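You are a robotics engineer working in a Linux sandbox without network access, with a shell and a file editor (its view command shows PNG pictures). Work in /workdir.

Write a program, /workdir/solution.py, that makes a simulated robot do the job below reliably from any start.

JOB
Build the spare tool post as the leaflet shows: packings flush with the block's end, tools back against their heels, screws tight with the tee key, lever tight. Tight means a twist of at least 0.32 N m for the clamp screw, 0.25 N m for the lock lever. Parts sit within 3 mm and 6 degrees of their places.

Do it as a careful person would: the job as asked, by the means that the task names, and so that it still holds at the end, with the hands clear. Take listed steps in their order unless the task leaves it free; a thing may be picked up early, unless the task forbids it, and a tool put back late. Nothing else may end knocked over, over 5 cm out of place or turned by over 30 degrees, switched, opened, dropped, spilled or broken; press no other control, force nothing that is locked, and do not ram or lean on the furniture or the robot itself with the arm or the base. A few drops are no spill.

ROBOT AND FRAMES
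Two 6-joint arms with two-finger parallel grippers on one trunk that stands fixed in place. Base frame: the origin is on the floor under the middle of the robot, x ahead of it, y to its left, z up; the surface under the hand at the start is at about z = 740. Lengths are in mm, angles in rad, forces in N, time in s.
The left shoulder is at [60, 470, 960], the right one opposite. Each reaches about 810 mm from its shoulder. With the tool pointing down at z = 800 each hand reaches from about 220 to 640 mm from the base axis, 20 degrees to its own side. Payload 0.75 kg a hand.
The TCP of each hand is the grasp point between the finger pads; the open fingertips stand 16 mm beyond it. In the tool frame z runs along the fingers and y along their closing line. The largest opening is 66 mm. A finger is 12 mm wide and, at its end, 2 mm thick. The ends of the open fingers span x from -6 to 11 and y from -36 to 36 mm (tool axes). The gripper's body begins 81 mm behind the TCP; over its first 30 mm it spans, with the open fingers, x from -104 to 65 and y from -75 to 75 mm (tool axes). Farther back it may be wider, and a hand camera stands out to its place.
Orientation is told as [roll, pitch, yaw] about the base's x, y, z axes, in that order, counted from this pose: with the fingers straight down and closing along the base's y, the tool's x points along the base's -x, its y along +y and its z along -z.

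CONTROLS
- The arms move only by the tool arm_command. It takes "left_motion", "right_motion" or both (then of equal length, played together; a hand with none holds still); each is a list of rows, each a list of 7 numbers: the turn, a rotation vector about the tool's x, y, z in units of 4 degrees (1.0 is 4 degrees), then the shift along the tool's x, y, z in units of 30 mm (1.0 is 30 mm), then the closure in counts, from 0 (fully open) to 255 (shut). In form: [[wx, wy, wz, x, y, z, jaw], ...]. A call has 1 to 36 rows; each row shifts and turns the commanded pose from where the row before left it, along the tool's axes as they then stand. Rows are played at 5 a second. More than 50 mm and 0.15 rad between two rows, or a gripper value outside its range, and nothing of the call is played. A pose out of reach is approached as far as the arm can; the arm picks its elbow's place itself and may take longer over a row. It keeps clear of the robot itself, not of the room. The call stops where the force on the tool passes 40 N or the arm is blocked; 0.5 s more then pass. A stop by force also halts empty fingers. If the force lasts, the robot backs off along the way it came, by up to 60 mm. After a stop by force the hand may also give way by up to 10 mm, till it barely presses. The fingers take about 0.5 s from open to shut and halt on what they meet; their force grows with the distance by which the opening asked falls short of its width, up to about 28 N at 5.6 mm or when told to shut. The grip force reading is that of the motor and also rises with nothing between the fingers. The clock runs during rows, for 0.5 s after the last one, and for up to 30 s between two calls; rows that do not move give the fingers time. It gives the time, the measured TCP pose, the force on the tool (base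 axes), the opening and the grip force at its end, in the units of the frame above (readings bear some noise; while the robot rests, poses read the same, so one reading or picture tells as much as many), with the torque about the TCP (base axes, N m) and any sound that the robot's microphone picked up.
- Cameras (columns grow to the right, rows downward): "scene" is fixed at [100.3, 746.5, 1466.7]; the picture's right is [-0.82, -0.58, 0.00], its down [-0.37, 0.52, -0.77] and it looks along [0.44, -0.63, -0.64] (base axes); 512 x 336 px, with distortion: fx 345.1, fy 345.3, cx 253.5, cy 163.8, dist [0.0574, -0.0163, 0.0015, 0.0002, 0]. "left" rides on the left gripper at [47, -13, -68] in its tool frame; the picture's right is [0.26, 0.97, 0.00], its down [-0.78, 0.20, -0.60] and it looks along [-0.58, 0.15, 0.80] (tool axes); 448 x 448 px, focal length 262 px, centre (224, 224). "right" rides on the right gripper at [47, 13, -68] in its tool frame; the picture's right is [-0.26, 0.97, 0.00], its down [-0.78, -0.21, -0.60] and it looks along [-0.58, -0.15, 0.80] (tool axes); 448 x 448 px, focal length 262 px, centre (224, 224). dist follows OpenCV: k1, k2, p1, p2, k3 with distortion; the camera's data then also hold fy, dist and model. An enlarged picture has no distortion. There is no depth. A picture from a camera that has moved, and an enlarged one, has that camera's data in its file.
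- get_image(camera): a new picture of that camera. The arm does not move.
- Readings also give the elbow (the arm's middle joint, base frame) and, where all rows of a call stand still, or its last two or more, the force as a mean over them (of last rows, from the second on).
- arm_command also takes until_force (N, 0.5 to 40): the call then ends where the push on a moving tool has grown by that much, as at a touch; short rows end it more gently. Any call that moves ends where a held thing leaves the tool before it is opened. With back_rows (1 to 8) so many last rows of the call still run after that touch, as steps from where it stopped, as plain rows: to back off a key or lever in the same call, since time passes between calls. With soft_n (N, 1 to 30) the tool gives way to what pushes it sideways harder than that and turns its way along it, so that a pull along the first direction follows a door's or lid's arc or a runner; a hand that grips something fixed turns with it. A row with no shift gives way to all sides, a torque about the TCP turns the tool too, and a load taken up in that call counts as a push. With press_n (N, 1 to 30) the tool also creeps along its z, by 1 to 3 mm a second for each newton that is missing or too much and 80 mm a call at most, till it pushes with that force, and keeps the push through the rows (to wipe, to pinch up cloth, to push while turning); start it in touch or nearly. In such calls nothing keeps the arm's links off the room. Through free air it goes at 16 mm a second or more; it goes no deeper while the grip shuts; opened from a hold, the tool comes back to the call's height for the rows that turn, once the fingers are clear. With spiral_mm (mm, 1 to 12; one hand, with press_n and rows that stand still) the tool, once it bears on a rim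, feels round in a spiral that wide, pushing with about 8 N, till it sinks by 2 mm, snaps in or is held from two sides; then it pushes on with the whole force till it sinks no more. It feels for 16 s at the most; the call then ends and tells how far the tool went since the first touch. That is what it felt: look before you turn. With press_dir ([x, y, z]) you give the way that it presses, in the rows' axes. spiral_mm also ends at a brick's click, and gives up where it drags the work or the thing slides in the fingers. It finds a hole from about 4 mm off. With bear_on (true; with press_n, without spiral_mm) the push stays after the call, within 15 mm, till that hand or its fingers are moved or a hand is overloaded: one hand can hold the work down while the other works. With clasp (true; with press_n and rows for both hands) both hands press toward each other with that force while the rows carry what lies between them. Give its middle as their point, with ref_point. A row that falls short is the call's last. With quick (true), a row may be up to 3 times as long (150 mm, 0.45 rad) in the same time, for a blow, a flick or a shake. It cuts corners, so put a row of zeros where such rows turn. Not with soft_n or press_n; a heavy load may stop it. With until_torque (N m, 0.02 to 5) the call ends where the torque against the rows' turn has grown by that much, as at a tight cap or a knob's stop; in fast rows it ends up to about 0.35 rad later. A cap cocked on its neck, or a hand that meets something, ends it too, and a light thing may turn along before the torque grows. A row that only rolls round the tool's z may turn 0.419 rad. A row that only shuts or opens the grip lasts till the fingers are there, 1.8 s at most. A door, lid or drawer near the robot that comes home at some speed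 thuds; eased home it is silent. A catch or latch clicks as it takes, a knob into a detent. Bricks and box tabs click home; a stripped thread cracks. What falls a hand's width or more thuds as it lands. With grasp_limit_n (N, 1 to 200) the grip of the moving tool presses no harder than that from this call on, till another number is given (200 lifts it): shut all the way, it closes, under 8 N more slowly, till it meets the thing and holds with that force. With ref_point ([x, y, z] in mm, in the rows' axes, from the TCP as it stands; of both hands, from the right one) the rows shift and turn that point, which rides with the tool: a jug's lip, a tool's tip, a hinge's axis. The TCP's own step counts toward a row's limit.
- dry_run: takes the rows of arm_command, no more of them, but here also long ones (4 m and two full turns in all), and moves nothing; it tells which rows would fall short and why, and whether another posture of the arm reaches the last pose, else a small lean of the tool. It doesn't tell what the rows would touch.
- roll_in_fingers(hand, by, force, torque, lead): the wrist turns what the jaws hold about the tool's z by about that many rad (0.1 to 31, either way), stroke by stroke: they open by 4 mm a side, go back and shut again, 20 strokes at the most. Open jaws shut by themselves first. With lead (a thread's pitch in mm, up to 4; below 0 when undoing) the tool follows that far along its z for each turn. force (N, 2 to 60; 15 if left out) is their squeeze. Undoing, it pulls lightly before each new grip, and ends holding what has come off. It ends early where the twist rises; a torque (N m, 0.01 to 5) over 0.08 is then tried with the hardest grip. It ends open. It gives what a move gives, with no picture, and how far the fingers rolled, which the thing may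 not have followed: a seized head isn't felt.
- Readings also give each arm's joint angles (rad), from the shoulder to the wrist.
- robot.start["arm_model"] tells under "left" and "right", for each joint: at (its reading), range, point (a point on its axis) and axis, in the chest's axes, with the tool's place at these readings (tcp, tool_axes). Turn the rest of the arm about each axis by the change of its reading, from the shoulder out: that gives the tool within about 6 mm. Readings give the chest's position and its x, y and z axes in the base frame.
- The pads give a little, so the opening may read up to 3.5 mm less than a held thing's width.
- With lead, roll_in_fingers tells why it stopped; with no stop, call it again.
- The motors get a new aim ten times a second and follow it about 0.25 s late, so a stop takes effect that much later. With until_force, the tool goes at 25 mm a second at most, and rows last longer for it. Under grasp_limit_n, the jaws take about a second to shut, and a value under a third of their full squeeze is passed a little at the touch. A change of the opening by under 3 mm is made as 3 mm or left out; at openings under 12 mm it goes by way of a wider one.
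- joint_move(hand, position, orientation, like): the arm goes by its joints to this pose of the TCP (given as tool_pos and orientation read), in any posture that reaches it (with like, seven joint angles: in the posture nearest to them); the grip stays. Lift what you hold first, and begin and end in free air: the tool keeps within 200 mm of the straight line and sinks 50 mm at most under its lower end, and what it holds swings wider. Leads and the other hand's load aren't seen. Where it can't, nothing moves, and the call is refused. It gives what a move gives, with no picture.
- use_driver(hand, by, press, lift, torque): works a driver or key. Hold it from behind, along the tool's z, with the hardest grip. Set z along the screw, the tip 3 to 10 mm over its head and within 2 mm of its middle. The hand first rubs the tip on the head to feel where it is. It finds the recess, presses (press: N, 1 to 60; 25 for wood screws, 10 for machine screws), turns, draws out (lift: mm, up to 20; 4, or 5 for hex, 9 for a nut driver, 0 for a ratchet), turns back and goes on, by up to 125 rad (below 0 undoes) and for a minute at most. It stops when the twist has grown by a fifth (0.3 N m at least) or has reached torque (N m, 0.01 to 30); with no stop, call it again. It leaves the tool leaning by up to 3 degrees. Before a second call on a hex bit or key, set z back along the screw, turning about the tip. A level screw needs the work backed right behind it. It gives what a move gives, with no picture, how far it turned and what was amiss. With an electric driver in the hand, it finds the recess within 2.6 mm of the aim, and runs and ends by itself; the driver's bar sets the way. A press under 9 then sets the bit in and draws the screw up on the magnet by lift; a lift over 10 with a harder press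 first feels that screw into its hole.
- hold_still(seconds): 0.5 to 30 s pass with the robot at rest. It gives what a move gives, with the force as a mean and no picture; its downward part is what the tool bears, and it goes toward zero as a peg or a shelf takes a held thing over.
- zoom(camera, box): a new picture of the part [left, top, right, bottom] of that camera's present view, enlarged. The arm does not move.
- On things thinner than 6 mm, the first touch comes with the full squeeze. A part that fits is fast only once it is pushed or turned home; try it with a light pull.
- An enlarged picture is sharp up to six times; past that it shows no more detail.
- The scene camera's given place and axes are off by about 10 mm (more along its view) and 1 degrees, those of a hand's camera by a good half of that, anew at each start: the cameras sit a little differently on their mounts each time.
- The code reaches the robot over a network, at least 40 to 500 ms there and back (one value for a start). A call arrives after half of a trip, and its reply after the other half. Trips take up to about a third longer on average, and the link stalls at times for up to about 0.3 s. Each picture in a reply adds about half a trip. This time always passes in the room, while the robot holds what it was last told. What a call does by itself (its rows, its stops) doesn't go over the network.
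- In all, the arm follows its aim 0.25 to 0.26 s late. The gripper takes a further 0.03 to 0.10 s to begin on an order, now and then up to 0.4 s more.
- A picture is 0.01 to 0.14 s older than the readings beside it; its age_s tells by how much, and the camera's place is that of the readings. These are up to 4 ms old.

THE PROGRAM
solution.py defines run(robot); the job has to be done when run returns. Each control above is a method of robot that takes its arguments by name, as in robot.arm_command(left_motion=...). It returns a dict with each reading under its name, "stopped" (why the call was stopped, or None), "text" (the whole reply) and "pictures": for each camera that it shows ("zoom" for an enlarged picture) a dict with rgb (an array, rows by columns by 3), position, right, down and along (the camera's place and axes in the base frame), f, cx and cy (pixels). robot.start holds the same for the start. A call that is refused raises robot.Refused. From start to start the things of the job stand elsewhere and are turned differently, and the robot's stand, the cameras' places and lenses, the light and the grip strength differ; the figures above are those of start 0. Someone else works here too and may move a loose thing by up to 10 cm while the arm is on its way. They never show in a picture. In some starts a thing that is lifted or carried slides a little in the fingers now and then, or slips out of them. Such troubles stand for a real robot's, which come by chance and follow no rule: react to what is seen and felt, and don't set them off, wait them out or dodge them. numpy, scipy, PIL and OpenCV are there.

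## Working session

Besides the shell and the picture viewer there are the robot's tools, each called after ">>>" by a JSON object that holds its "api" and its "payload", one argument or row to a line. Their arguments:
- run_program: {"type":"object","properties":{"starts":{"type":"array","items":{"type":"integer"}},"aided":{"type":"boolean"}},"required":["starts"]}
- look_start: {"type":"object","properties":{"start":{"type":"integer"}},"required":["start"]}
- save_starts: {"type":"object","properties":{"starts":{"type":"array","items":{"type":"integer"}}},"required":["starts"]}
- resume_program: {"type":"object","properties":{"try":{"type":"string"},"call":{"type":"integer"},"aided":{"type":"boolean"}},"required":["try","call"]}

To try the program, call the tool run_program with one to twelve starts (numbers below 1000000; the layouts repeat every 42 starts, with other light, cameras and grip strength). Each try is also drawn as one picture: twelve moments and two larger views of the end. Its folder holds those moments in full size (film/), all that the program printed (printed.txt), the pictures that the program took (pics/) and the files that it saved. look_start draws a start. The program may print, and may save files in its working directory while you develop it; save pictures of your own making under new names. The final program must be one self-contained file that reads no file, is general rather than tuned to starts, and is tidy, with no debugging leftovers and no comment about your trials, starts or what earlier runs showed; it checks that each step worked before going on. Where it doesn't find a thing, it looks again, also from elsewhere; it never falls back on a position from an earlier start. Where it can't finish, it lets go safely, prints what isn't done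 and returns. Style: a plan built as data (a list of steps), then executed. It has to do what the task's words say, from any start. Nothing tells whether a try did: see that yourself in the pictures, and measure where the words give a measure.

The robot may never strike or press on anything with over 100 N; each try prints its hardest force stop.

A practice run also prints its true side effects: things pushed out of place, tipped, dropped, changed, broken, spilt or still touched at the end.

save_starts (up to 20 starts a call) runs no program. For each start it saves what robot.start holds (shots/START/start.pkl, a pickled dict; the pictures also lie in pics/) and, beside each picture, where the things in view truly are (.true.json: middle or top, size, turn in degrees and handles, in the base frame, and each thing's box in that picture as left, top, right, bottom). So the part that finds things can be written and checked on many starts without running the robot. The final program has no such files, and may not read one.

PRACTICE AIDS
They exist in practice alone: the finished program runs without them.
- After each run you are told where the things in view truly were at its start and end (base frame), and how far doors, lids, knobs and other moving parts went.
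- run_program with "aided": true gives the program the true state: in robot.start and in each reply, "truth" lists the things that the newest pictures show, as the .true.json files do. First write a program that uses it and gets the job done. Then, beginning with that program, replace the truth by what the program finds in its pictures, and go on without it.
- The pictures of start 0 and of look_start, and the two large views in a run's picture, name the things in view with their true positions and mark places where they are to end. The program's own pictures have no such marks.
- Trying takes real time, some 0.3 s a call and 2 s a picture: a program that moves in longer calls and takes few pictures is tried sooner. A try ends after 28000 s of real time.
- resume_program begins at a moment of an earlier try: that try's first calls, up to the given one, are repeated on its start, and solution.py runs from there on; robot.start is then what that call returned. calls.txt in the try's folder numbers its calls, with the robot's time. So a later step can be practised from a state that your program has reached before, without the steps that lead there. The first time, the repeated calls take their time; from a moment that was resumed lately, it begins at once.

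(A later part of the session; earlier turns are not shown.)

```bash
cd /workdir && cat src/7_grasp.py && sed -n 1,190p src/8_handle.py
```

```text
# ---------------------------------------------------------------- grasps, and how to get a thing from here to there

def flipped(poses, height):
    return poses + [T @ at(z=height) @ rx(np.pi) for T in poses]


SYMMETRIES = {'sleeve': flipped(turns(24), 48), 'ring': flipped(turns(1), 8), 'collar': flipped(turns(24), 28),
              'washer': flipped(turns(24), 5), 'screw': turns(36), 'key': turns(2), 'block': turns(2)}

# Where a kind of thing may be pinched: the pose of the pinch (closing along its y), its width, and its cost.
PINCHES = {
    'sleeve': [(at(z=34), 18, 0)],
    'ring': [(T @ at(z=z), 54, z - 5) for T in turns(24)[:12] for z in (5, 7)],
    'block': [(at(z=36), 56, 0.3), (rz(QUARTER) @ at(z=32), 52, 0)],
    'packing': [(at(-35, 0, z), 12, 0) for z in (7, 10)] + [(at(x, 0, z), 12, z - 3) for x in (0, 33) for z in (3, 4, 5, 5.5, 6)]
               + [(at(-35.5, 0, 12.5) @ rz(QUARTER), 7, 2)],
    'tool': [(at(x, 0, z), 12, abs(x) / 60) for x, z in ((-40, 9), (-40, 10.5), (0, 7), (30, 7))],
    'screw': [(at(z=26), 13, 0)],
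    'collar': [(at(z=19), 24, 0)],
    'washer': [(at(z=z), 28, z - 2.5) for z in (2.5, 3.5, 4.5)],
    'lever': [(T @ at(z=z), 30, 0) for T in turns(24)[:12] for z in (8, 19)]
             + [(HANDLE @ at(40) @ rx(k * np.pi / 12), 8.8, 40 + abs(np.sin(k * np.pi / 12)) * 8) for k in range(12)],
    'key': [(at(z=98), 14, 0)] + [(T @ at(z=z), 6, 0) for T in turns(6)[:3] for z in (20, 50)],
}
DEPTHS = {'key': 7, 'lever': 3}
RESTS = {'lever': (0, 1, 2), 'packing': (0, 1, 2), 'washer': [1]}
SPARE, WIDE, LOOK = 10.0, 42.0, 45.0


@functools.lru_cache(None)
def grasps(kind):
    """Tool poses in the thing's frame, with their widths and costs."""
    skin, found = SHAPES[kind].skin[0], []
    for (pinch, width, cost), flip, k in itertools.product(PINCHES[kind], turns(2), range(48)):
        G = pinch @ flip @ ry(k * np.pi / 24) @ at(z=DEPTHS.get(kind, 2)) @ at(*-TIP)
        gaps = (gripper_shape(width + 2).distance(apply(inv(G @ at(z=-back)), skin[::2])).min() for back in (0, 20))
        if G[2, 2] < (0.85 if kind in ('lever', 'packing', 'screw') else 0.2) and all(gap > 0 for gap in gaps):
            found.append((G, width, cost))
    return [np.array(column) for column in zip(*found)]


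def strain(arm, way):
    """How awkward a run of tool poses is for an arm, which is least exact when stretched; infinite if it cannot."""
    way = np.array(way)
    T = way.reshape(-1, 4, 4)
    leeway, q = arm.leeway(T), inverse(arm.side, T)
    cost = np.where((leeway > 0.03) & (T[:, 2, 2] < -0.3), (0.3 / (abs(leeway) + 0.1)) ** 2 + (1.3 / q[:, 2]) ** 4, np.inf)
    swing = np.ptp(q.reshape(*way.shape[:-2], 6), axis=0).max(-1)
    return np.where(swing < 2.8, cost.reshape(way.shape[:-2]).max(0), np.inf)


def skewed(tools, skew):
    """Tool poses turned about the vertical through their tips.  A light thing that is pinched so turns to fit."""
    turned = rz(skew) @ tools @ at(*TIP)
    turned[..., 3] = (tools @ at(*TIP))[..., 3]
    return turned @ at(*-TIP)


def opening_for(width, skew=0.0):
    return np.minimum(OPEN, width / np.cos(skew) + SPARE + 16 * abs(np.tan(skew)))


class Stance:
    """All the ways to hold a thing at one pose and through the motions in way: costs by arm, symmetry and grasp."""

    def __init__(self, cell, thing, T, way=(at(z=22), at(z=45)), symmetries=None, skew=0.0):
        self.cell, self.thing, self.way, self.skew = cell, thing, way, skew
        G, self.widths, costs = grasps(thing.kind)
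        self.places = T @ np.array(symmetries or SYMMETRIES.get(thing.kind, turns(1)))
        self.tools, self.openings = skewed(self.places[:, None] @ G, skew), opening_for(self.widths, skew)
        lowest = (self.tools[..., 2, :3] @ gripper_shape(0).corners.T).min(2) + self.tools[..., 2, 3]
        lowest -= abs(self.tools[..., 2, 1]) * self.openings / 2
        above = lowest - min(TABLE, apply(T, thing.shape.corners)[:, 2].min()) > 0.7
        self.costs = np.full((2, *above.shape), np.inf)
        for cost, arm in zip(self.costs, cell.arms):
            tools = self.tools[above]
            moved = [tools, tools @ at(z=-LOOK)] + [motion @ tools for motion in way]
            cost[above] = strain(arm, moved) + (costs + 0 * above)[above] / 2
        self.checked = set()

    def check(self, a, g):
        """Charges the best way with this arm and grasp for its closeness to other things, if that is not done yet."""
        s = self.costs[a, :, g].argmin()
        if (a, s, g) in self.checked:
            return True
        self.checked.add((a, s, g))
        T, points = self.tools[s, g], self.cell.obstacles(self.thing)
        loose = self.openings[g]
        poses = [(loose, T @ at(z=-back)) for back in (0, 15, 30)] + [(max(loose, WIDE), T @ at(z=-LOOK))]
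        poses += [(self.widths[g], motion @ T) for motion in self.way]
        free = min(room(gripper_shape(round(opening)), U, points, floor=False) for opening, U in poses)
        self.costs[a, s, g] += 6 / (free + 0.5) if free > 0.8 else np.inf
        return False

    def verified(self):
        """The checked cost of each arm and grasp."""
        for a, g in np.argwhere(self.costs.min(1) < np.inf):
            while self.costs[a, :, g].min() < np.inf and not self.check(a, g):
                pass
        return self.costs.min(1)

    def choice(self, a, g):
        return self.places[self.costs[a, :, g].argmin()]

    def is_possible(self, extra=0.0):
        """Checks the cheapest ways, with these extra costs, until one stands."""
        while (total := self.costs.min(1) + extra).min() < np.inf:
            if self.check(*np.unravel_index(total.argmin(), total.shape)):
                return True
        return False

    def best(self, extra=0.0):
        """The cheapest arm and grasp."""
        if not self.is_possible(extra):
            raise Trouble(f'no hand can get at the {self.thing.kind}')
        return np.unravel_index((self.costs.min(1) + extra).argmin(), self.costs[:, 0].shape)


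def free_spots(cell, thing):
    """Places on the table with room for a thing: one that suits each arm, and three that both reach."""
    corners = apply(LIES[thing.kind][0], thing.shape.corners)
    free = KDTree(cell.obstacles(thing)[:, :2]).query(cell.table[:, :2])[0] - length(corners[:, :2]).max()
    reach, spots = np.array([length(cell.table - shoulder(side)) for side in SIDES]), []
    for cost in (*abs(reach - 420), *[reach.max(0)] * 3):
        taken = np.any([length(cell.table - spot) < 100 for spot in spots], 0)
        spots.append(cell.table[(cost + 5 * np.maximum(60 - free, 0) + 500 * taken + 2000 * (free < 12)).argmin()])
    return spots


def resting_poses(cell, thing):
    """Poses at which a thing may be set down."""
    lies = [LIES[thing.kind][k] for k in RESTS.get(thing.kind, [0])]
    return [at(*spot) @ T @ lie for spot in free_spots(cell, thing) for lie in lies
            for T in turns(1 if is_round(thing.kind) and lean(lie) < 0.1 else 12)]


def cheapest_chain(start, goals, stops, limit):
    """The first leg of the cheapest way to a goal, by up to two stops: arm, grasp and the stance to reach."""
    stances = goals + stops
    best = np.array([stance.costs.min(1) for stance in stances])
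    while True:
        to_go = [np.where(np.arange(len(stances)) < len(goals), 0, np.inf)]
        for _ in range(2):
            holding = (best + to_go[-1][:, None, None]).min(0)
            to_go.append(np.where(to_go[0] == 0, 0, (best + holding).min((1, 2)) + 8))
        here, chain = start, []
        for remaining in to_go[::-1]:
            sums = here.costs.min(1) + best + remaining[:, None, None]
            if sums.min() > limit:
                return None
            k, a, g = np.unravel_index(sums.argmin(), sums.shape)
            chain.append((here, stances[k], a, g))
            here = stances[k]
            if k < len(goals):
                break
        if all([stance.check(a, g) for *ends, a, g in chain for stance in ends]):
            _, end, a, g = chain[0]
            return a, g, end
        for _, stance, *_ in chain:
            best[stances.index(stance)] = stance.costs.min(1)


def plan_transfer(cell, thing, goals):
    """How to begin taking a thing to one of the goals: its stance, the arm, the grasp and the stance to reach."""
    start = Stance(cell, thing, thing.pose)
    if leg := cheapest_chain(start, goals, [], 12):
        return start, *leg
    stops = [Stance(cell, thing, T) for T in resting_poses(cell, thing)]
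    for skew in (0, 14, -14, 28, -28, 42, -42, 56, -56, 70, -70):
        start = Stance(cell, thing, thing.pose, skew=skew * DEG) if skew else start
        if leg := cheapest_chain(start, goals, stops, 45):
            return start, *leg
    raise Trouble(f'there is no way to take the {thing.kind} to its place')


# ---------------------------------------------------------------- taking, gauging and putting

def close_on(cell, arm, thing, T, g, skew=0.0):
    """Shuts the fingers on a thing that is at T, with its grasp g."""
    G, width = (column[g] for column in grasps(thing.kind)[:2])
    opening = opening_for(width, skew)
    cell.travel(arm, skewed(T @ G, skew) @ at(z=-LOOK), max(WIDE, opening))
    view = cell.aimed(cell.view(arm, apply(T, thing.shape.corners), 1.4), thing)
    start = view.slid(thing.shape, T, 4 * view.scale(T[:3, 3]), level=True)
    fit = refine(thing.shape, start, belief((0.7, 0.7, 3), (2, 2, 1)), [view], pivot=apply(start, thing.shape.middle))
    if fit.score < 0.3:
        raise Trouble(f'the {thing.kind} is not where it was')
    thing.pose, tool = fit.pose, skewed(fit.pose @ G, skew)
    arm.grip(opening)
    for back in (7, 0):
        arm.glide(tool @ at(z=-back), step=8)
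        arm.settle(tool @ at(z=-back), sideways=1.2, height=1.0)
    arm.grip(0, grasp_limit_n=200)
    if skew:
        arm.grip(0)
    arm.held, arm.grasp, arm.width, thing.in_hand = thing, g, width, inv(G)
    arm.check_hold()


def take(cell, stance, a, g):
    """Lifts a thing out of its stance, and off the stud if it is on it."""
    arm, thing = cell.arms[a], stance.thing
    close_on(cell, arm, thing, stance.choice(a, g), g, stance.skew)
    x, y, z = apply(inv(cell.slide.pose), thing.pose[:3, 3])
    arm.glide(at(z=max(45, STUD_TOP + 10 - z) if np.hypot(x, y) < 10 else 45) @ arm.pose, step=8, free=False)
    arm.check_hold()
    return arm


def let_go(arm, back=LOOK):
    if arm.held is not arm.twin.held:
        arm.held.pose = arm.pose @ arm.held.in_hand
    arm.held = None
    T = arm.pose
    arm.queue(arm.aim(arm.q, 0))
    arm.grip(opening_for(arm.width))
    arm.glide(T @ at(z=-back), step=8, free=False)


def find_in_hand(arm, views):
    """Measures how the held thing sits between the fingers, where it may have turned or slid."""
    thing, best = arm.held, None
    arm.check_hold()
    for turn, slide in ((0, 0), (0, 5), (0.2, 0), (-0.2, 0), (0, 10), (0.4, 0), (-0.4, 0)):
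        start = at(z=-slide) @ arm.pose @ about(TIP, ry(turn)) @ thing.in_hand
        prior = belief((2, 6, 2), (3, 1.5, 3), arm.pose)
        fit = refine(thing.shape, start, prior, views, (10, 7, 5, 3, 2, 1.3, 1), apply(arm.pose, TIP))
        best = fit if best is None or fit.score > best.score + 0.03 else best
        if best.score > 0.6:
            break
    if best.score < 0.25:
        raise Trouble(f'the {thing.kind} is not seen in the fingers')
    thing.pose, thing.in_hand = best.pose, inv(arm.pose) @ best.pose


def set_down(cell, arm, T):
    thing = arm.held
    cell.travel(arm, at(z=30) @ T @ inv(thing.in_hand))
    find_in_hand(arm, [cell.aimed(cell.view(arm, apply(arm.pose @ thing.in_hand, thing.shape.corners), 1.5), thing)])
    for height in (6, -1):
        arm.glide(at(z=height) @ T @ inv(thing.in_hand), step=6, free=height > 0)
    let_go(arm)
    thing.pose = T


def move_aside(cell, thing):
    """Sets a loose thing down on a free part of the table."""
    start, a, g, end = plan_transfer(cell, thing, [Stance(cell, thing, T) for T in resting_poses(cell, thing)])
    set_down(cell, take(cell, start, a, g), end.choice(a, g))


def covering(cell, thing):
    """A loose part that lies on this thing, or None."""
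    for other in cell.standing(thing):
        if other.kind in PINCHES and not other.mounted and other.middle[2] > thing.middle[2] + 2:
            if room(thing.shape, thing.pose, apply(other.pose, other.shape.skin[0]), floor=False) < 2.5:
                return other


def fetch(cell, kind, goals):
    """Gets a thing into a hand so that it can go to one of its goals; returns the arm and the pose to go to."""
    thing = cell.locate(kind)
    if (other := covering(cell, thing)) and cell.inspect(other):
        move_aside(cell, other)
        thing = cell.locate(kind)
    for _ in range(4):
        start, a, g, end = plan_transfer(cell, thing, stances := goals(thing))
        arm = take(cell, start, a, g)
        if end in stances:
            return arm, end.choice(a, g)
        set_down(cell, arm, end.choice(a, g))
        if not cell.inspect(thing):
            break
    raise Trouble(f'the {kind} could not be taken the right way round')


def meetings(cell, thing, giver, hold, width, costs):
    """Ways to pass a thing that the giver holds with this grasp, the best first: its pose and the taker's grasp."""
    (G, _, _), points = grasps(thing.kind), cell.obstacles()
    skin = apply(hold, gripper_shape(round(width + SPARE)).skin[0])
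    wanted = [g for g in np.flatnonzero(costs < np.inf) if all(
        room(gripper_shape(WIDE), G[g] @ at(z=-back), skin, floor=False) > 7 for back in (0, 20, LOOK))]
    places = np.array([at(x, y, z) @ turn for x in (410, 480) for y in range(-210, 211, 70) for z in (830, 910)
                       for turn in turns(24)])
    ease = strain(giver, [places @ hold, places @ hold @ at(z=-LOOK)])
    ease += 2 * (length(places[:, :2, 3] - cell.slide.middle[:2]) < 130) + places[:, 2, 3] / 200
    places, ease = places[ease < np.inf], ease[ease < np.inf]
    totals = {g: ease + costs[g] + strain(giver.twin, [places @ G[g], places @ G[g] @ at(z=-LOOK)]) for g in wanted}
    for g in sorted(totals, key=lambda g: totals[g].min()):
        for T in places[totals[g].argsort()[:min(30, (totals[g] < np.inf).sum())]]:
            if min(room(thing.shape, T, points), *[room(gripper_shape(WIDE), T @ H, points) for H in (hold, G[g])]) > 20:
                yield T @ hold, g
                break


def hand_over(cell, giver, costs, then=None):
    """Passes the held thing to the other hand, with the cheapest grasp from which it can then be passed back."""
    taker, thing = giver.twin, giver.held
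    G, widths, _ = grasps(thing.kind)
    for T, g in meetings(cell, thing, giver, inv(thing.in_hand), giver.width, costs):
        if then is None or any(meetings(cell, thing, taker, G[g], widths[g], then)):
            cell.travel(giver, T)
            close_on(cell, taker, thing, giver.pose @ thing.in_hand, g)
            let_go(giver, 70)
            taker.check_hold()
            return taker
    raise Trouble(f'the hands cannot pass the {thing.kind}')


def regrip(cell, arm, costs):
    """Passes the held thing from hand to hand until the best arm has it, by costs for each arm and grasp."""
    a = costs.min(1).argmin()
    if costs[cell.arms.index(arm), arm.grasp] < np.inf:
        return arm
    if arm is cell.arms[a]:
        arm = hand_over(cell, arm, np.zeros(costs.shape[1]), costs[a])
    return hand_over(cell, arm, costs[a])


def watch(cell, arm, points):
    """Brings the other hand's camera to where it sees these points, across this hand's line of sight."""
    other, centre, options = arm.twin, points.mean(0), []
    sight = unit((centre - (arm.pose @ arm.lens)[:3, 3])[:2])
    blockers = [(gripper_shape(round(arm.opening)), arm.pose)] + [(t.shape, t.pose) for t in cell.things if t.mounted]
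    poses = [other.looking(centre, distance, other.azimuth(centre) + swing * DEG, tilt * DEG, pixel=(0, -0.36))
             for distance, swing, tilt in itertools.product((230, 290), range(-75, 76, 15), (25, 40, 55))]
    for k, T in enumerate([other.pose] + poses):
        camera = T @ other.lens
        eye, (x, y, z) = camera[:3, 3], apply(inv(camera), centre)
        if other.leeway(T) > 0.03 and abs(x) < 0.3 * z and -0.55 * z < y < -0.2 * z and z < 300:
            hidden = np.any([shape.hides(apply(inv(U), eye), apply(inv(U), points)) for shape, U in blockers], 0).mean()
            ray = unit(centre - eye)
            cost = 3 * hidden + 1.5 * (unit(ray[:2]) @ sight) ** 2 + 2 * (ray[2] + 0.5) ** 2 + z / 500 - 0.3 * (k == 0)
            options.append((cost, k, T))
    for _, k, T in sorted(options):
        if k == 0 and other.jaw == 0:
            return
        if cell.apart(other, other.joints(T)) > 35 and room(gripper_shape(66), T, cell.obstacles()) > 20:
            cell.open_jaw(other, OPEN)
            way = cell.free_way(other, other.joints(T))
            if way and min(cell.apart(other, q) for q in way) > 15:
                other.way_out = T
                return other.follow(way)
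    raise Trouble('the other hand finds no place to watch from')


def anchor(cell, views, base):
    """Corrects each view's camera so that the base is seen where it is known to be."""
    for view in views:
        prior = belief(0.3, 1.5)
        fit = refine(base.shape, base.pose, prior, [cell.aimed(view, base)], (8, 5, 3, 2, 1.3, 1), view.target)
        if fit.score > 0.3 and fit.points > 15:
            view.camera = base.pose @ inv(fit.pose) @ view.camera


def remeasure(cell, views, thing, guesses=()):
    """Fits a mounted thing anew, from its last pose and from the guesses; tells whether it was seen clearly."""
    views = [cell.aimed(view, thing) for view in views]
    fits = [refine(thing.shape, T, belief((0.7, 0.7, 3), (2, 2, 1.5)), views, (10, 7, 5, 3, 2, 1.3, 1),
                   apply(T, thing.shape.middle)) for T in (thing.pose, *guesses)]
    fit = max(fits, key=lambda f: f.score)
    if fit.score > 0.3:
        thing.pose = fit.pose
```

```bash
cd /workdir && sed -n 191,400p src/8_handle.py; cat src/9_zplan.py src/dev.py
```

```text
    return fit.score > 0.3


def gauge(cell, arm, thing, base, guesses=()):
    """Measures a thing against its base with both cameras."""
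    held = thing is arm.held
    skin = thing.shape.skin[0]
    points = apply(arm.pose @ thing.in_hand if held else thing.pose, skin[length(skin) < 70])
    watch(cell, arm, points[::len(points) // 24])
    points = np.concatenate([points, apply(cell.slide.pose, 36 * circle(8)), *[apply(T, thing.shape.corners) for T in guesses]])
    views = [cell.view(a, points, 1.1) for a in cell.arms]
    for view in views:
        view.target = points.mean(0)
    anchor(cell, views, cell.slide)
    if base is not cell.slide and remeasure(cell, views, base):
        anchor(cell, views, base)
    if held:
        return find_in_hand(arm, [cell.aimed(view, thing) for view in views])
    if not remeasure(cell, views, thing, guesses):
        raise Trouble(f'the {thing.kind} is not seen in its place')


def examine(cell, thing, base, guesses=()):
    """Brings both cameras to a thing on the post and measures it."""
    arm = cell.nearest_arm(thing.middle + 5 * (thing.middle - cell.slide.pose[:3, 3]) * Y)
    if not cell.look_from_above(arm, thing.middle, 200, least_tilt=30):
        raise Trouble(f'no camera gets a view of the {thing.kind}')
    gauge(cell, arm, thing, base, guesses)


def bring(arm, T, tip=(0, 0, 0), **tolerances):
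    """Moves the held thing to a pose through free air, taking most care of its point tip."""
    goal = T @ inv(arm.held.in_hand)
    if arm.leeway(goal) < -0.08:
        raise Trouble(f'the {arm.held.kind} sits too askew in the fingers')
    if length(gap(goal, arm.pose) * [50, 50, 50, 1, 1, 1]) > 5:
        arm.glide(goal, step=8)
    arm.settle(goal, apply(arm.held.in_hand, tip), **tolerances)


def shift(cell, thing, motion):
    """Takes hold of a thing on the post and moves it a little."""
    stance = Stance(cell, thing, thing.pose, [motion], turns(1))
    a, g = stance.best()
    arm = cell.arms[a]
    close_on(cell, arm, thing, thing.pose, g)
    arm.glide(motion @ arm.pose, step=2, free=False)
    let_go(arm)
    return arm


def thread_on(cell, kind, base, height, hovers):
    """Lowers a part over the stud onto its seat, lining it up at each of the hovering heights."""
    seat = cell.slide.pose @ at(z=height)
    arm, seat = fetch(cell, kind, lambda t: [Stance(cell, t, seat, [at(z=h) for h in (hovers[-1] / 2, *hovers)])])
    thing = arm.held
    cell.travel(arm, at(z=hovers[0] + 6) @ seat @ inv(thing.in_hand))
    for hover, below in zip(hovers, [*hovers[1:], 0]):
        for _ in range(5):
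            gauge(cell, arm, thing, cell.slide)
            if base is not cell.slide:
                seat[:2, 3] = base.pose[:2, 3]
            off = gap(at(z=hover) @ seat, thing.pose)
            bring(arm, at(z=hover) @ seat)
            say('   hover', kind, hover, off[:3] / DEG, off[3:], 'left', gap(at(z=hover) @ seat, arm.pose @ thing.in_hand)[3:])
            if length(off[3:5]) > 3 or length(off[:3]) > 3 * DEG:
                continue
            arm.glide(at(z=hover - 12) @ seat @ inv(thing.in_hand), step=3, free=False)
            say('   entry', gap(at(z=hover - 12) @ seat, arm.pose @ thing.in_hand)[3:], arm.reply[arm.side + '_contact_force'])
            if (arm.pose @ thing.in_hand)[2, 3] < seat[2, 3] + hover - 7:
                break
            bring(arm, at(z=hover + 2) @ seat)
        else:
            raise Trouble(f'the {kind} does not go on')
        arm.glide(at(z=below + 2 * (below > 0)) @ seat @ inv(thing.in_hand), step=6, free=False)
    for turn in (0, 5, -5):
        gauge(cell, arm, thing, cell.slide)
        say('   seated', G(thing.pose, seat), arm.reply[arm.side + '_contact_force'])
        if is_round(kind) or thing.pose[2, 3] < seat[2, 3] + 4:
            break
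        bring(arm, at(z=18 - height) @ seat @ rz(turn * DEG))
        arm.glide(at(z=-2) @ seat @ rz(turn * DEG) @ inv(thing.in_hand), step=3, free=False)
    released = arm.pose @ thing.in_hand
    let_go(arm)
    thing.pose = seat
    gauge(cell, arm, thing, cell.slide, [released])
    say('   released', G(thing.pose, seat), tr(kind, thing.middle))
    if length(thing.pose[:3, 3] - seat[:3, 3]) > 3.5:
        raise Trouble(f'the {kind} is not on its seat')
    thing.mounted, thing.pose = True, thing.pose @ max(SYMMETRIES[kind], key=lambda turn: np.trace(thing.pose @ turn))
    return thing


def easiest(cell, thing, ways, opening, margin=2.0):
    """Of several ways, each a list of tool poses, the one that an arm takes most easily; and that arm."""
    points = cell.obstacles(thing)
    costs = [(float(strain(arm, way)), a, k) for a, arm in enumerate(cell.arms) for k, way in enumerate(ways)]
    for cost, a, k in sorted(costs):
        if cost < np.inf and all(room(gripper_shape(opening), T, points) > margin for T in ways[k]):
            return cell.arms[a], k
    raise Trouble(f'no hand can get at the {thing.kind}')


def slide_in(cell, kind, slot, short, lift):
    """Brings a packing or a tool into its slot from the side, so much short of its place."""
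    block, side = cell.block, (1, -1)[slot]
    place = PACKING_PLACES[slot] @ (ON_PACKING if kind == 'tool' else at())
    ahead = 2 * (kind == 'tool' and side > 0)

    def seat(x=0, y=0, z=0):
        return block.pose @ at(x - short, y * side, z) @ place

    arm, _ = fetch(cell, kind, lambda t: [Stance(cell, t, seat(ahead, 0, lift), [at(y=13 * side), at(y=26 * side)])])
    thing = arm.held
    cell.travel(arm, seat(ahead, 28, lift + 3) @ inv(thing.in_hand))
    for _ in range(6):
        gauge(cell, arm, thing, block)
        off = gap(seat(ahead, 17, lift), thing.pose)
        say('   beside', kind, off[:3] / DEG, off[3:])
        bring(arm, seat(ahead, 17, lift), height=0.7)
        if length(off[:3]) < 1.5 * DEG and abs(off[5]) < 2:
            arm.glide(seat(ahead, 1, lift) @ inv(thing.in_hand), step=3, free=False)
            gauge(cell, arm, thing, block)
            say('   inside', G(thing.pose, seat(ahead, 1, lift)))
            if length(gap(seat(ahead, 1, lift), thing.pose)[3:]) < 4:
                break
            bring(arm, seat(ahead, 20, lift))
    else:
        raise Trouble(f'the {kind} does not go into its slot')
    bring(arm, seat(0, 0.3, lift / 2))
    arm.glide(seat(0, 0.3, -0.7) @ inv(thing.in_hand), step=2, free=False)
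    thing.mounted, cell.fitted[kind, slot] = True, thing
    let_go(arm)


def push_flush(cell, packing, short):
    """Pushes a packing on with one fingertip until the other one meets the block's end."""
    ways = [[cell.block.pose @ at(-26 - back, -15, 12.4) @ tool_axes(0, tilt * DEG) @ at(2.1, 0, -16)
             for back in (short + 12, short + 4, 3)] for tilt in range(35, 70, 5)]
    arm, k = easiest(cell, packing, ways, 14)
    cell.travel(arm, ways[k][0], 14)
    before = cell.block.pose
    gauge(cell, arm, packing, cell.block)
    _, near, end = cell.block.pose @ inv(before) @ ways[k]
    arm.glide(near, step=5)
    arm.settle(near, height=0.6)
    arm.glide(at(4) @ end, step=2.5, free=False)
    arm.glide(at(-20, 0, 15) @ end, free=False)
    return arm


def push_to_heel(cell, tool, short):
    """Takes a tool by the last of its shank and slides it back toward its packing's heel."""
    holds = [at(32, 0, 8) @ tool_axes(np.pi, tilt * DEG) @ at(2.1, 0, -16) for tilt in range(35, 70, 5)]
    arm, k = easiest(cell, tool, [[tool.pose @ at(x) @ H for x in (12, 0, -short)] for H in holds], 18, 1.0)
    cell.travel(arm, tool.pose @ at(12) @ holds[k], 20)
    gauge(cell, arm, tool, cell.block)
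    arm.glide(tool.pose @ holds[k], step=4)
    arm.settle(tool.pose @ holds[k])
    arm.grip(0, grasp_limit_n=18)
    arm.glide(at(*-(short + 0.2) * tool.pose[:3, 0]) @ arm.pose, step=2, free=False)
    arm.grip(20)
    arm.glide(at(-20, 0, 15) @ arm.pose, free=False)
    return arm


def set_right(cell, kind, slot):
    """Measures a packing or a tool in its slot, and moves it until it is in its place."""
    thing, block = cell.fitted[kind, slot], cell.block
    examine(cell, thing, block)
    for attempt in range(5):
        place = block.pose @ PACKING_PLACES[slot]
        if kind == 'tool':
            place = place @ at(apply(inv(place), cell.fitted['packing', slot].pose[:3, 3])[0]) @ ON_PACKING
        off = gap(inv(place) @ thing.pose, np.eye(4))
        say('   off', kind, slot, off[:3] / DEG, off[3:], parts())
        slack = 1.0 + 0.3 * attempt
        if -slack - 0.5 < off[3] < slack and abs(off[4]) < slack + 0.6 and abs(off[2]) < 3 * DEG:
            return
        if slot == 1 and off[3] >= slack:
            arm = (push_to_heel if kind == 'tool' else push_flush)(cell, thing, off[3])
        else:
            arm = shift(cell, thing, place @ inv(place @ at(*off[3:5]) @ rz(off[2])))
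        gauge(cell, arm, thing, block, [place @ at(x) for x in np.arange(0, abs(off[3]), 4) * np.sign(off[3])])
    raise Trouble(f'the {kind} does not come to its place')


# ---------------------------------------------------------------- the steps of the job

def calibrate(cell):
    cell.sightings.clear()
    for arm in cell.arms:
        cell.find_fingers(arm)
        cell.travel(arm, cell.home(arm))
    for arm in cell.arms:
        cell.calibrate(arm)


def bring_within_reach(cell):
    """Moves the parts that the finished post would shield from both hands."""
    block = cell.slide.pose @ at(z=8)
    post = [Thing('block', block), Thing('collar', block @ at(z=42))]
    post += [Thing(kind, block @ place @ on) for place in PACKING_PLACES
             for kind, on in (('packing', at()), ('tool', ON_PACKING))]
    for thing in cell.standing():
        if thing.kind in PINCHES and thing.kind != 'key' and length(thing.middle - cell.slide.middle) < 260:
            everything, cell.things = cell.things, [t for t in cell.things if t.kind not in PINCHES] + post
            stances = (Stance(cell, thing, thing.pose, skew=skew * DEG) for skew in (0, 28, -28, 56, -56))
            shielded = not any(stance.is_possible() for stance in stances)
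            cell.things = everything
            if shielded and cell.inspect(thing):
                move_aside(cell, thing)


def put_on_stud(cell, kind, base, height, hovers):
    thread_on(cell, kind, cell.all(base)[0], height, hovers)


def put_in_slot(cell, kind, slot):
    if (kind, slot) not in cell.fitted:
        short, lift = (20, 4) if kind == 'packing' else (8, 2.3)
        slide_in(cell, kind, slot, short * slot, lift)
    set_right(cell, kind, slot)


def put_in_screw(cell, number):
    if ('screw', number) in cell.fitted:
        examine(cell, cell.fitted['screw', number], cell.block)
    else:
        start_thread(cell, 'screw', number, cell.block, SCREW_HOLES[number], LEAD_IN)
    run_down(cell, cell.fitted['screw', number], SCREW_HOLES[number])


def put_on_lever(cell):
    if ('lever', 0) in cell.fitted:
        lever = cell.fitted['lever', 0]
        examine(cell, lever, cell.slide, [lever.pose @ turn for turn in turns(18)])
    else:
        start_thread(cell, 'lever', 0, cell.slide, STUD_TOP * Z, LEVER_LEAD_IN)
    run_lever_down(cell, cell.fitted['lever', 0])


def clear_hands(cell):
    for arm in cell.arms:
        cell.travel(arm, cell.home(arm))


SLOTS = [(kind, slot) for kind in ('packing', 'tool') for slot in (0, 1)]
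PLAN = [
    ('calibrate the arms on the slide', calibrate),
    ('find the parts', Cell.survey),
    ('bring the parts within reach', bring_within_reach),
    ('put the sleeve on', put_on_stud, 'sleeve', 'slide', 0, [STUD_TOP + 3]),
    ('put the ring on', put_on_stud, 'ring', 'sleeve', 0, [STUD_TOP + 4, 51]),
    ('put the block on', put_on_stud, 'block', 'sleeve', 8, [96, 44]),
    *[(f'put {kind} {slot + 1} in', put_in_slot, kind, slot) for kind, slot in SLOTS],
    *[(f'run screw {number + 1} down', put_in_screw, number) for number in range(4)],
    *[(f'check {kind} {slot + 1}', set_right, kind, slot) for kind, slot in SLOTS],
    *[(f'look at the socket of screw {number + 1}', find_socket, number) for number in range(4)],
    *[(f'tighten screw {number + 1}', tighten, number) for number in range(4)],
    ('put the key back', stow_key),
    ('square the block', square_block),
    ('put the collar on', put_on_stud, 'collar', 'slide', 50.3, [STUD_TOP - 47]),
    ('put the washer on', put_on_stud, 'washer', 'slide', 78.6, [STUD_TOP - 75]),
    ('run the lever down', put_on_lever),
    ('tighten the lever', tighten_lever),
    ('take the hands away', clear_hands),
]
ATTEMPTS = 4


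def back_out(cell, arm):
    """Frees a hand, and what it holds, from whatever they are close to."""
    arm.rows, points = [], cell.obstacles()
    if not arm.held:
        arm.grip(arm.opening + 6 * (arm.jaw > 250 and arm.opening > 2))
    load = room(arm.held.shape, arm.pose @ arm.held.in_hand, points) if arm.held else np.inf
    if min(load, room(gripper_shape(round(arm.opening)), arm.pose, points)) < 8:
        arm.glide(arm.way_out if arm.held else arm.pose @ at(z=-LOOK), step=6, free=False)


def lay_down(cell, arm):
    """Lays the held thing on the table: as it is meant to rest if the grasp allows that, else as it is held."""
    thing, points = arm.held, cell.obstacles()
    as_held = resting(thing.kind, pose(arm.pose @ thing.in_hand))
    for places in ([T @ turn for T in resting_poses(cell, thing) for turn in SYMMETRIES.get(thing.kind, turns(1))],
                   [at(*spot) @ turn @ as_held for spot in free_spots(cell, thing) for turn in turns(12)]):
        tools = np.array(places) @ inv(thing.in_hand)
        costs = strain(arm, [tools, at(z=30) @ tools])
        for T in tools[costs.argsort()[:min(100, (costs < np.inf).sum())]]:
            if room(gripper_shape(round(arm.width + SPARE)), T, points) > 0.5:
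                cell.travel(arm, at(z=30) @ T)
                arm.glide(T, step=6, free=False)
                return let_go(arm)
    raise Trouble(f'there is no place to lay the {thing.kind} down')


def recover(cell, keep_key):
    """Brings both arms back to where any step can begin."""
    for arm in cell.arms:
        if arm.held and arm.held.mounted or arm.held and arm.held is arm.twin.held:
            let_go(arm)
        back_out(cell, arm)
    for arm in cell.arms:
        if arm.held and arm.held.kind != 'key':
            lay_down(cell, arm)
        elif arm.held and not keep_key:
            stow_key(cell)
    for arm in cell.arms:
        if not arm.held:
            cell.travel(arm, cell.home(arm))


def attempt(robot, action, *arguments):
    """Tells whether an action went through; prints the reason if not."""
    try:
        action(*arguments)
        return True
    except (Trouble, robot.Refused) as trouble:
        print(f'{trouble}')
        say('   TROUBLE', traceback.format_exc())
        return False


def execute(robot, cell, plan):
    for number, (name, action, *arguments) in enumerate(plan):
        say('#####', name)
        for tries_left in reversed(range(ATTEMPTS)):
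            if attempt(robot, action, cell, *arguments):
                break
            any(attempt(robot, recover, cell, tries_left > 0) for _ in range(3))
        else:
            print('Not done:', '; '.join(step[0] for step in plan[number:]))
            return
        keep(cell, PLAN.index(plan[number]))
    print('The tool post is built.')


def run(robot):
    execute(robot, Cell(robot), PLAN)

import pickle,time,sys,os,traceback
np.set_printoptions(precision=2,suppress=True,linewidth=200)
class Dev: pass
D=Dev();D.views=[];D.tag='';D.calls=0;D.truth={};D.moves=[];D.t0=time.time();D.clock=0
class Spy:
    Refused=None
    def __init__(s,r): s.r=r;s.start=r.start;s.Refused=r.Refused
    def __getattr__(s,n):
        f=getattr(s.r,n)
        def g(**k):
            D.calls+=1;r=f(**k);D.last=r;D.clock=r.get('clock',D.clock)
            if r.get('stopped'): say('   !!',n,r['stopped'])
            if 'sound' in r.get('text','').lower() or 'heard' in r.get('text','').lower(): say('   SOUND',[l for l in r['text'].split('\n') if 'sound' in l.lower() or 'heard' in l.lower()])
            return r
        return g
_view=Arm.view
def _v(self,*a,**k):
    v=_view(self,*a,**k);v.log=dict(png=cv2.imencode('.png',v.rgb)[1],f=v.f,c=v.centre+.5,camera=v.camera.copy(),tag=D.tag,call=D.calls,side=self.side,q=self.q.copy(),pose=self.pose,opening=self.opening,truth=D.last.get('truth'),fits=[],lens=self.lens.copy());D.views.append(v.log);return v
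Arm.view=_v
_refine=refine
def kind_of(sh): return next((k for k,v in SHAPES.items() if v is sh),None)
def refine(shape,start,prior,views,*a,**k):
    f=_refine(shape,start,prior,views,*a,**k)
    for v in views:
        if hasattr(v,'log'): v.log['fits'].append((kind_of(shape),f.pose,f.score,f.points,start,v.camera.copy()))
    return f
def P(T): return f"[{T[0,3]:.1f} {T[1,3]:.1f} {T[2,3]:.1f} | "+' '.join(f'{a:.1f}' for a in Rotation.from_matrix(T[:3,:3]).as_euler('xyz',degrees=True))+']'
def G(A,B): g=gap(A,B);return f"(rot {g[:3]/DEG} mm {g[3:]})"
D.out=None
def say(*a):
    if D.out is None: D.out=open('log.txt','w')
    print(f'{D.calls:4d} {D.clock:5.0f}s',*a,file=D.out,flush=True)
def dump():
    pickle.dump(D.views,open('log.pkl','wb'));pickle.dump(D.moves,open('moves.pkl','wb'));say('real',round(time.time()-D.t0),'cpu',round(time.process_time()))
def state_of(c):
    T=c.things;ix=lambda t:None if t is None else T.index(t)
    return dict(things=[dict(t.__dict__) for t in T],arms=[{**{k:v for k,v in a.__dict__.items() if k not in('robot','reply','held','twin')},'held':ix(a.held)} for a in c.arms],extra={k:v for k,v in c.__dict__.items() if k not in('robot','arms','slide','things','sightings','watch','fitted')},fitted={k:ix(v) for k,v in c.fitted.items()})
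def keep(c,name):
    pickle.dump(dict(state_of(c),call=D.calls),open(f'state_{name}.pkl','wb'));say('== kept',name)
def restore(robot,s):
    c=Cell.__new__(Cell);c.robot=robot;c.things=[Thing(**t) for t in s['things']];c.slide=c.things[0];c.sightings=[];c.arms=[];c.__dict__.update(s['extra']);c.fitted={k:c.things[v] for k,v in s.get("fitted",{}).items()};c.__dict__.setdefault("sockets",{})
    for a in s['arms']:
        A=Arm.__new__(Arm);A.jolted=False;A.way_out=None;A.__dict__.update(a);A.robot=robot;A.rows=[];A.held=None if a['held'] is None else c.things[a['held']];c.arms.append(A)
    c.arms[0].twin,c.arms[1].twin=c.arms[::-1]
    D.calls=s['call'];return c
def run(robot):
    robot=Spy(robot)
    try: experiment(robot)
    except Exception: say(traceback.format_exc())
    dump()

_follow=Arm.follow
def _f(self,path,*a,**k):
    q0=self.q.copy();lead=self.lead.copy();band=self.band.copy()
    try: _follow(self,path,*a,**k)
    finally: D.moves.append(dict(side=self.side,tag=D.tag,call=D.calls,q0=q0,path=np.array(path),q=self.q.copy(),lead=lead,band=band,cmd=inverse(self.side,self.command),W=np.r_[self.reply[self.side+'_ft_torque'],self.reply[self.side+'_contact_force']]))
Arm.follow=_f

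def traced(name,info=None):
    f=globals()[name]
    def g(*a,**k):
        old=D.tag;D.tag=name
        try: r=f(*a,**k)
        finally: D.tag=old
        if info: say(' ',name,info(r,*a))
        return r
    globals()[name]=g
traced('take',lambda a,c,s,i,g:f"{s.thing.kind} {a.side} skew {s.skew/DEG:.0f} moved {G(s.thing.pose,s.choice(i,g))} opening {a.opening} of {a.width} tilt {180-lean(a.pose)/DEG:.0f} score {D.views[-1]['fits'][-1][2]:.2f}")
traced('set_down',lambda r,c,a,T:P(T));traced('gauge',lambda r,c,a,t,*b:[[(f[0],round(f[2],2),f[3]) for f in v['fits']] for v in D.views[-2:]])
_insp=Cell.inspect
def _i(s,t):
    old=D.tag;D.tag='inspect';p=t.pose;r=_insp(s,t);D.tag=old;say('  inspect',t.kind,r,P(t.pose),G(t.pose,p));return r
Cell.inspect=_i
def resume(robot,run,name):
    s=pickle.load(open(f'/workdir/runs/{run}/state_{name}.pkl','rb'))
    old='fitted' in s['things'][0]
    if old: s['things'][0]['mounted']=s['things'][0].pop('fitted')
    c=restore(robot,s)
    if old:
        c.things+=[Thing(k,T) for k,T in pickle.load(open(f'/workdir/tmp/found{run.split("start")[1]}.pkl','rb'))]
        c.table=c.slide.pose[:3,3]+np.array([(x,y,-53.6) for x in range(-200,300,12) for y in range(-590,550,12)])
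    for a in c.arms: a.reply=robot.start
    return c
def shots(c,arm,pt,r,tag):
    D.tag=tag
    return [c.view(a,pt+r*np.r_[np.eye(3),-np.eye(3)],1.0) for a in (arm,arm.twin)]
def tr(name,near,r=14):
    T=[t for v in D.views[-2:] for t in (v['truth'] or []) if name in t['name'] and length(np.subtract(t['centre'][:2],near[:2]))<r and t['centre'][2]>795]
    return (T[-1]['centre'],T[-1]['yaw'],T[-1]['tilt']) if T else None
def FT(a): return a.reply[a.side+'_contact_force'],a.reply[a.side+'_ft_torque']
def ktr(near=None):
    T=[t for t in D.views[-1]['truth'] or [] if 'tee key' in t['name'] or ('clamp' in t['name'] and t['centre'][2]>800 and (near is None or length(np.subtract(t['centre'][:2],near[:2]))<8)) or 'slotted' in t['name']]
    return ' '.join(f"{t['name'][-5:]}{[int(v) for v in t['centre']]}y{t['yaw']:.0f}t{t['tilt']}" for t in T)
def parts():
    T=D.views[-1]['truth'] or [];b=[t for t in T if 'tool block' in t['name']]
    if not b: return None
    b=b[0];B=at(*b['centre'])@rz((wrap((b['yaw']-90)*DEG,np.pi)));row=[]
    for n in ('packing','lathe tool'):
        for t in sorted([t for t in T if n in t['name'] and 'rest' not in t['name'] and length(np.subtract(t['centre'],b['centre']))<45],key=lambda t:-t['centre'][1]):
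            row.append(apply(inv(B),t['centre'])[:2].round(1).tolist())
    return b['yaw'],b['tilt'],row
```

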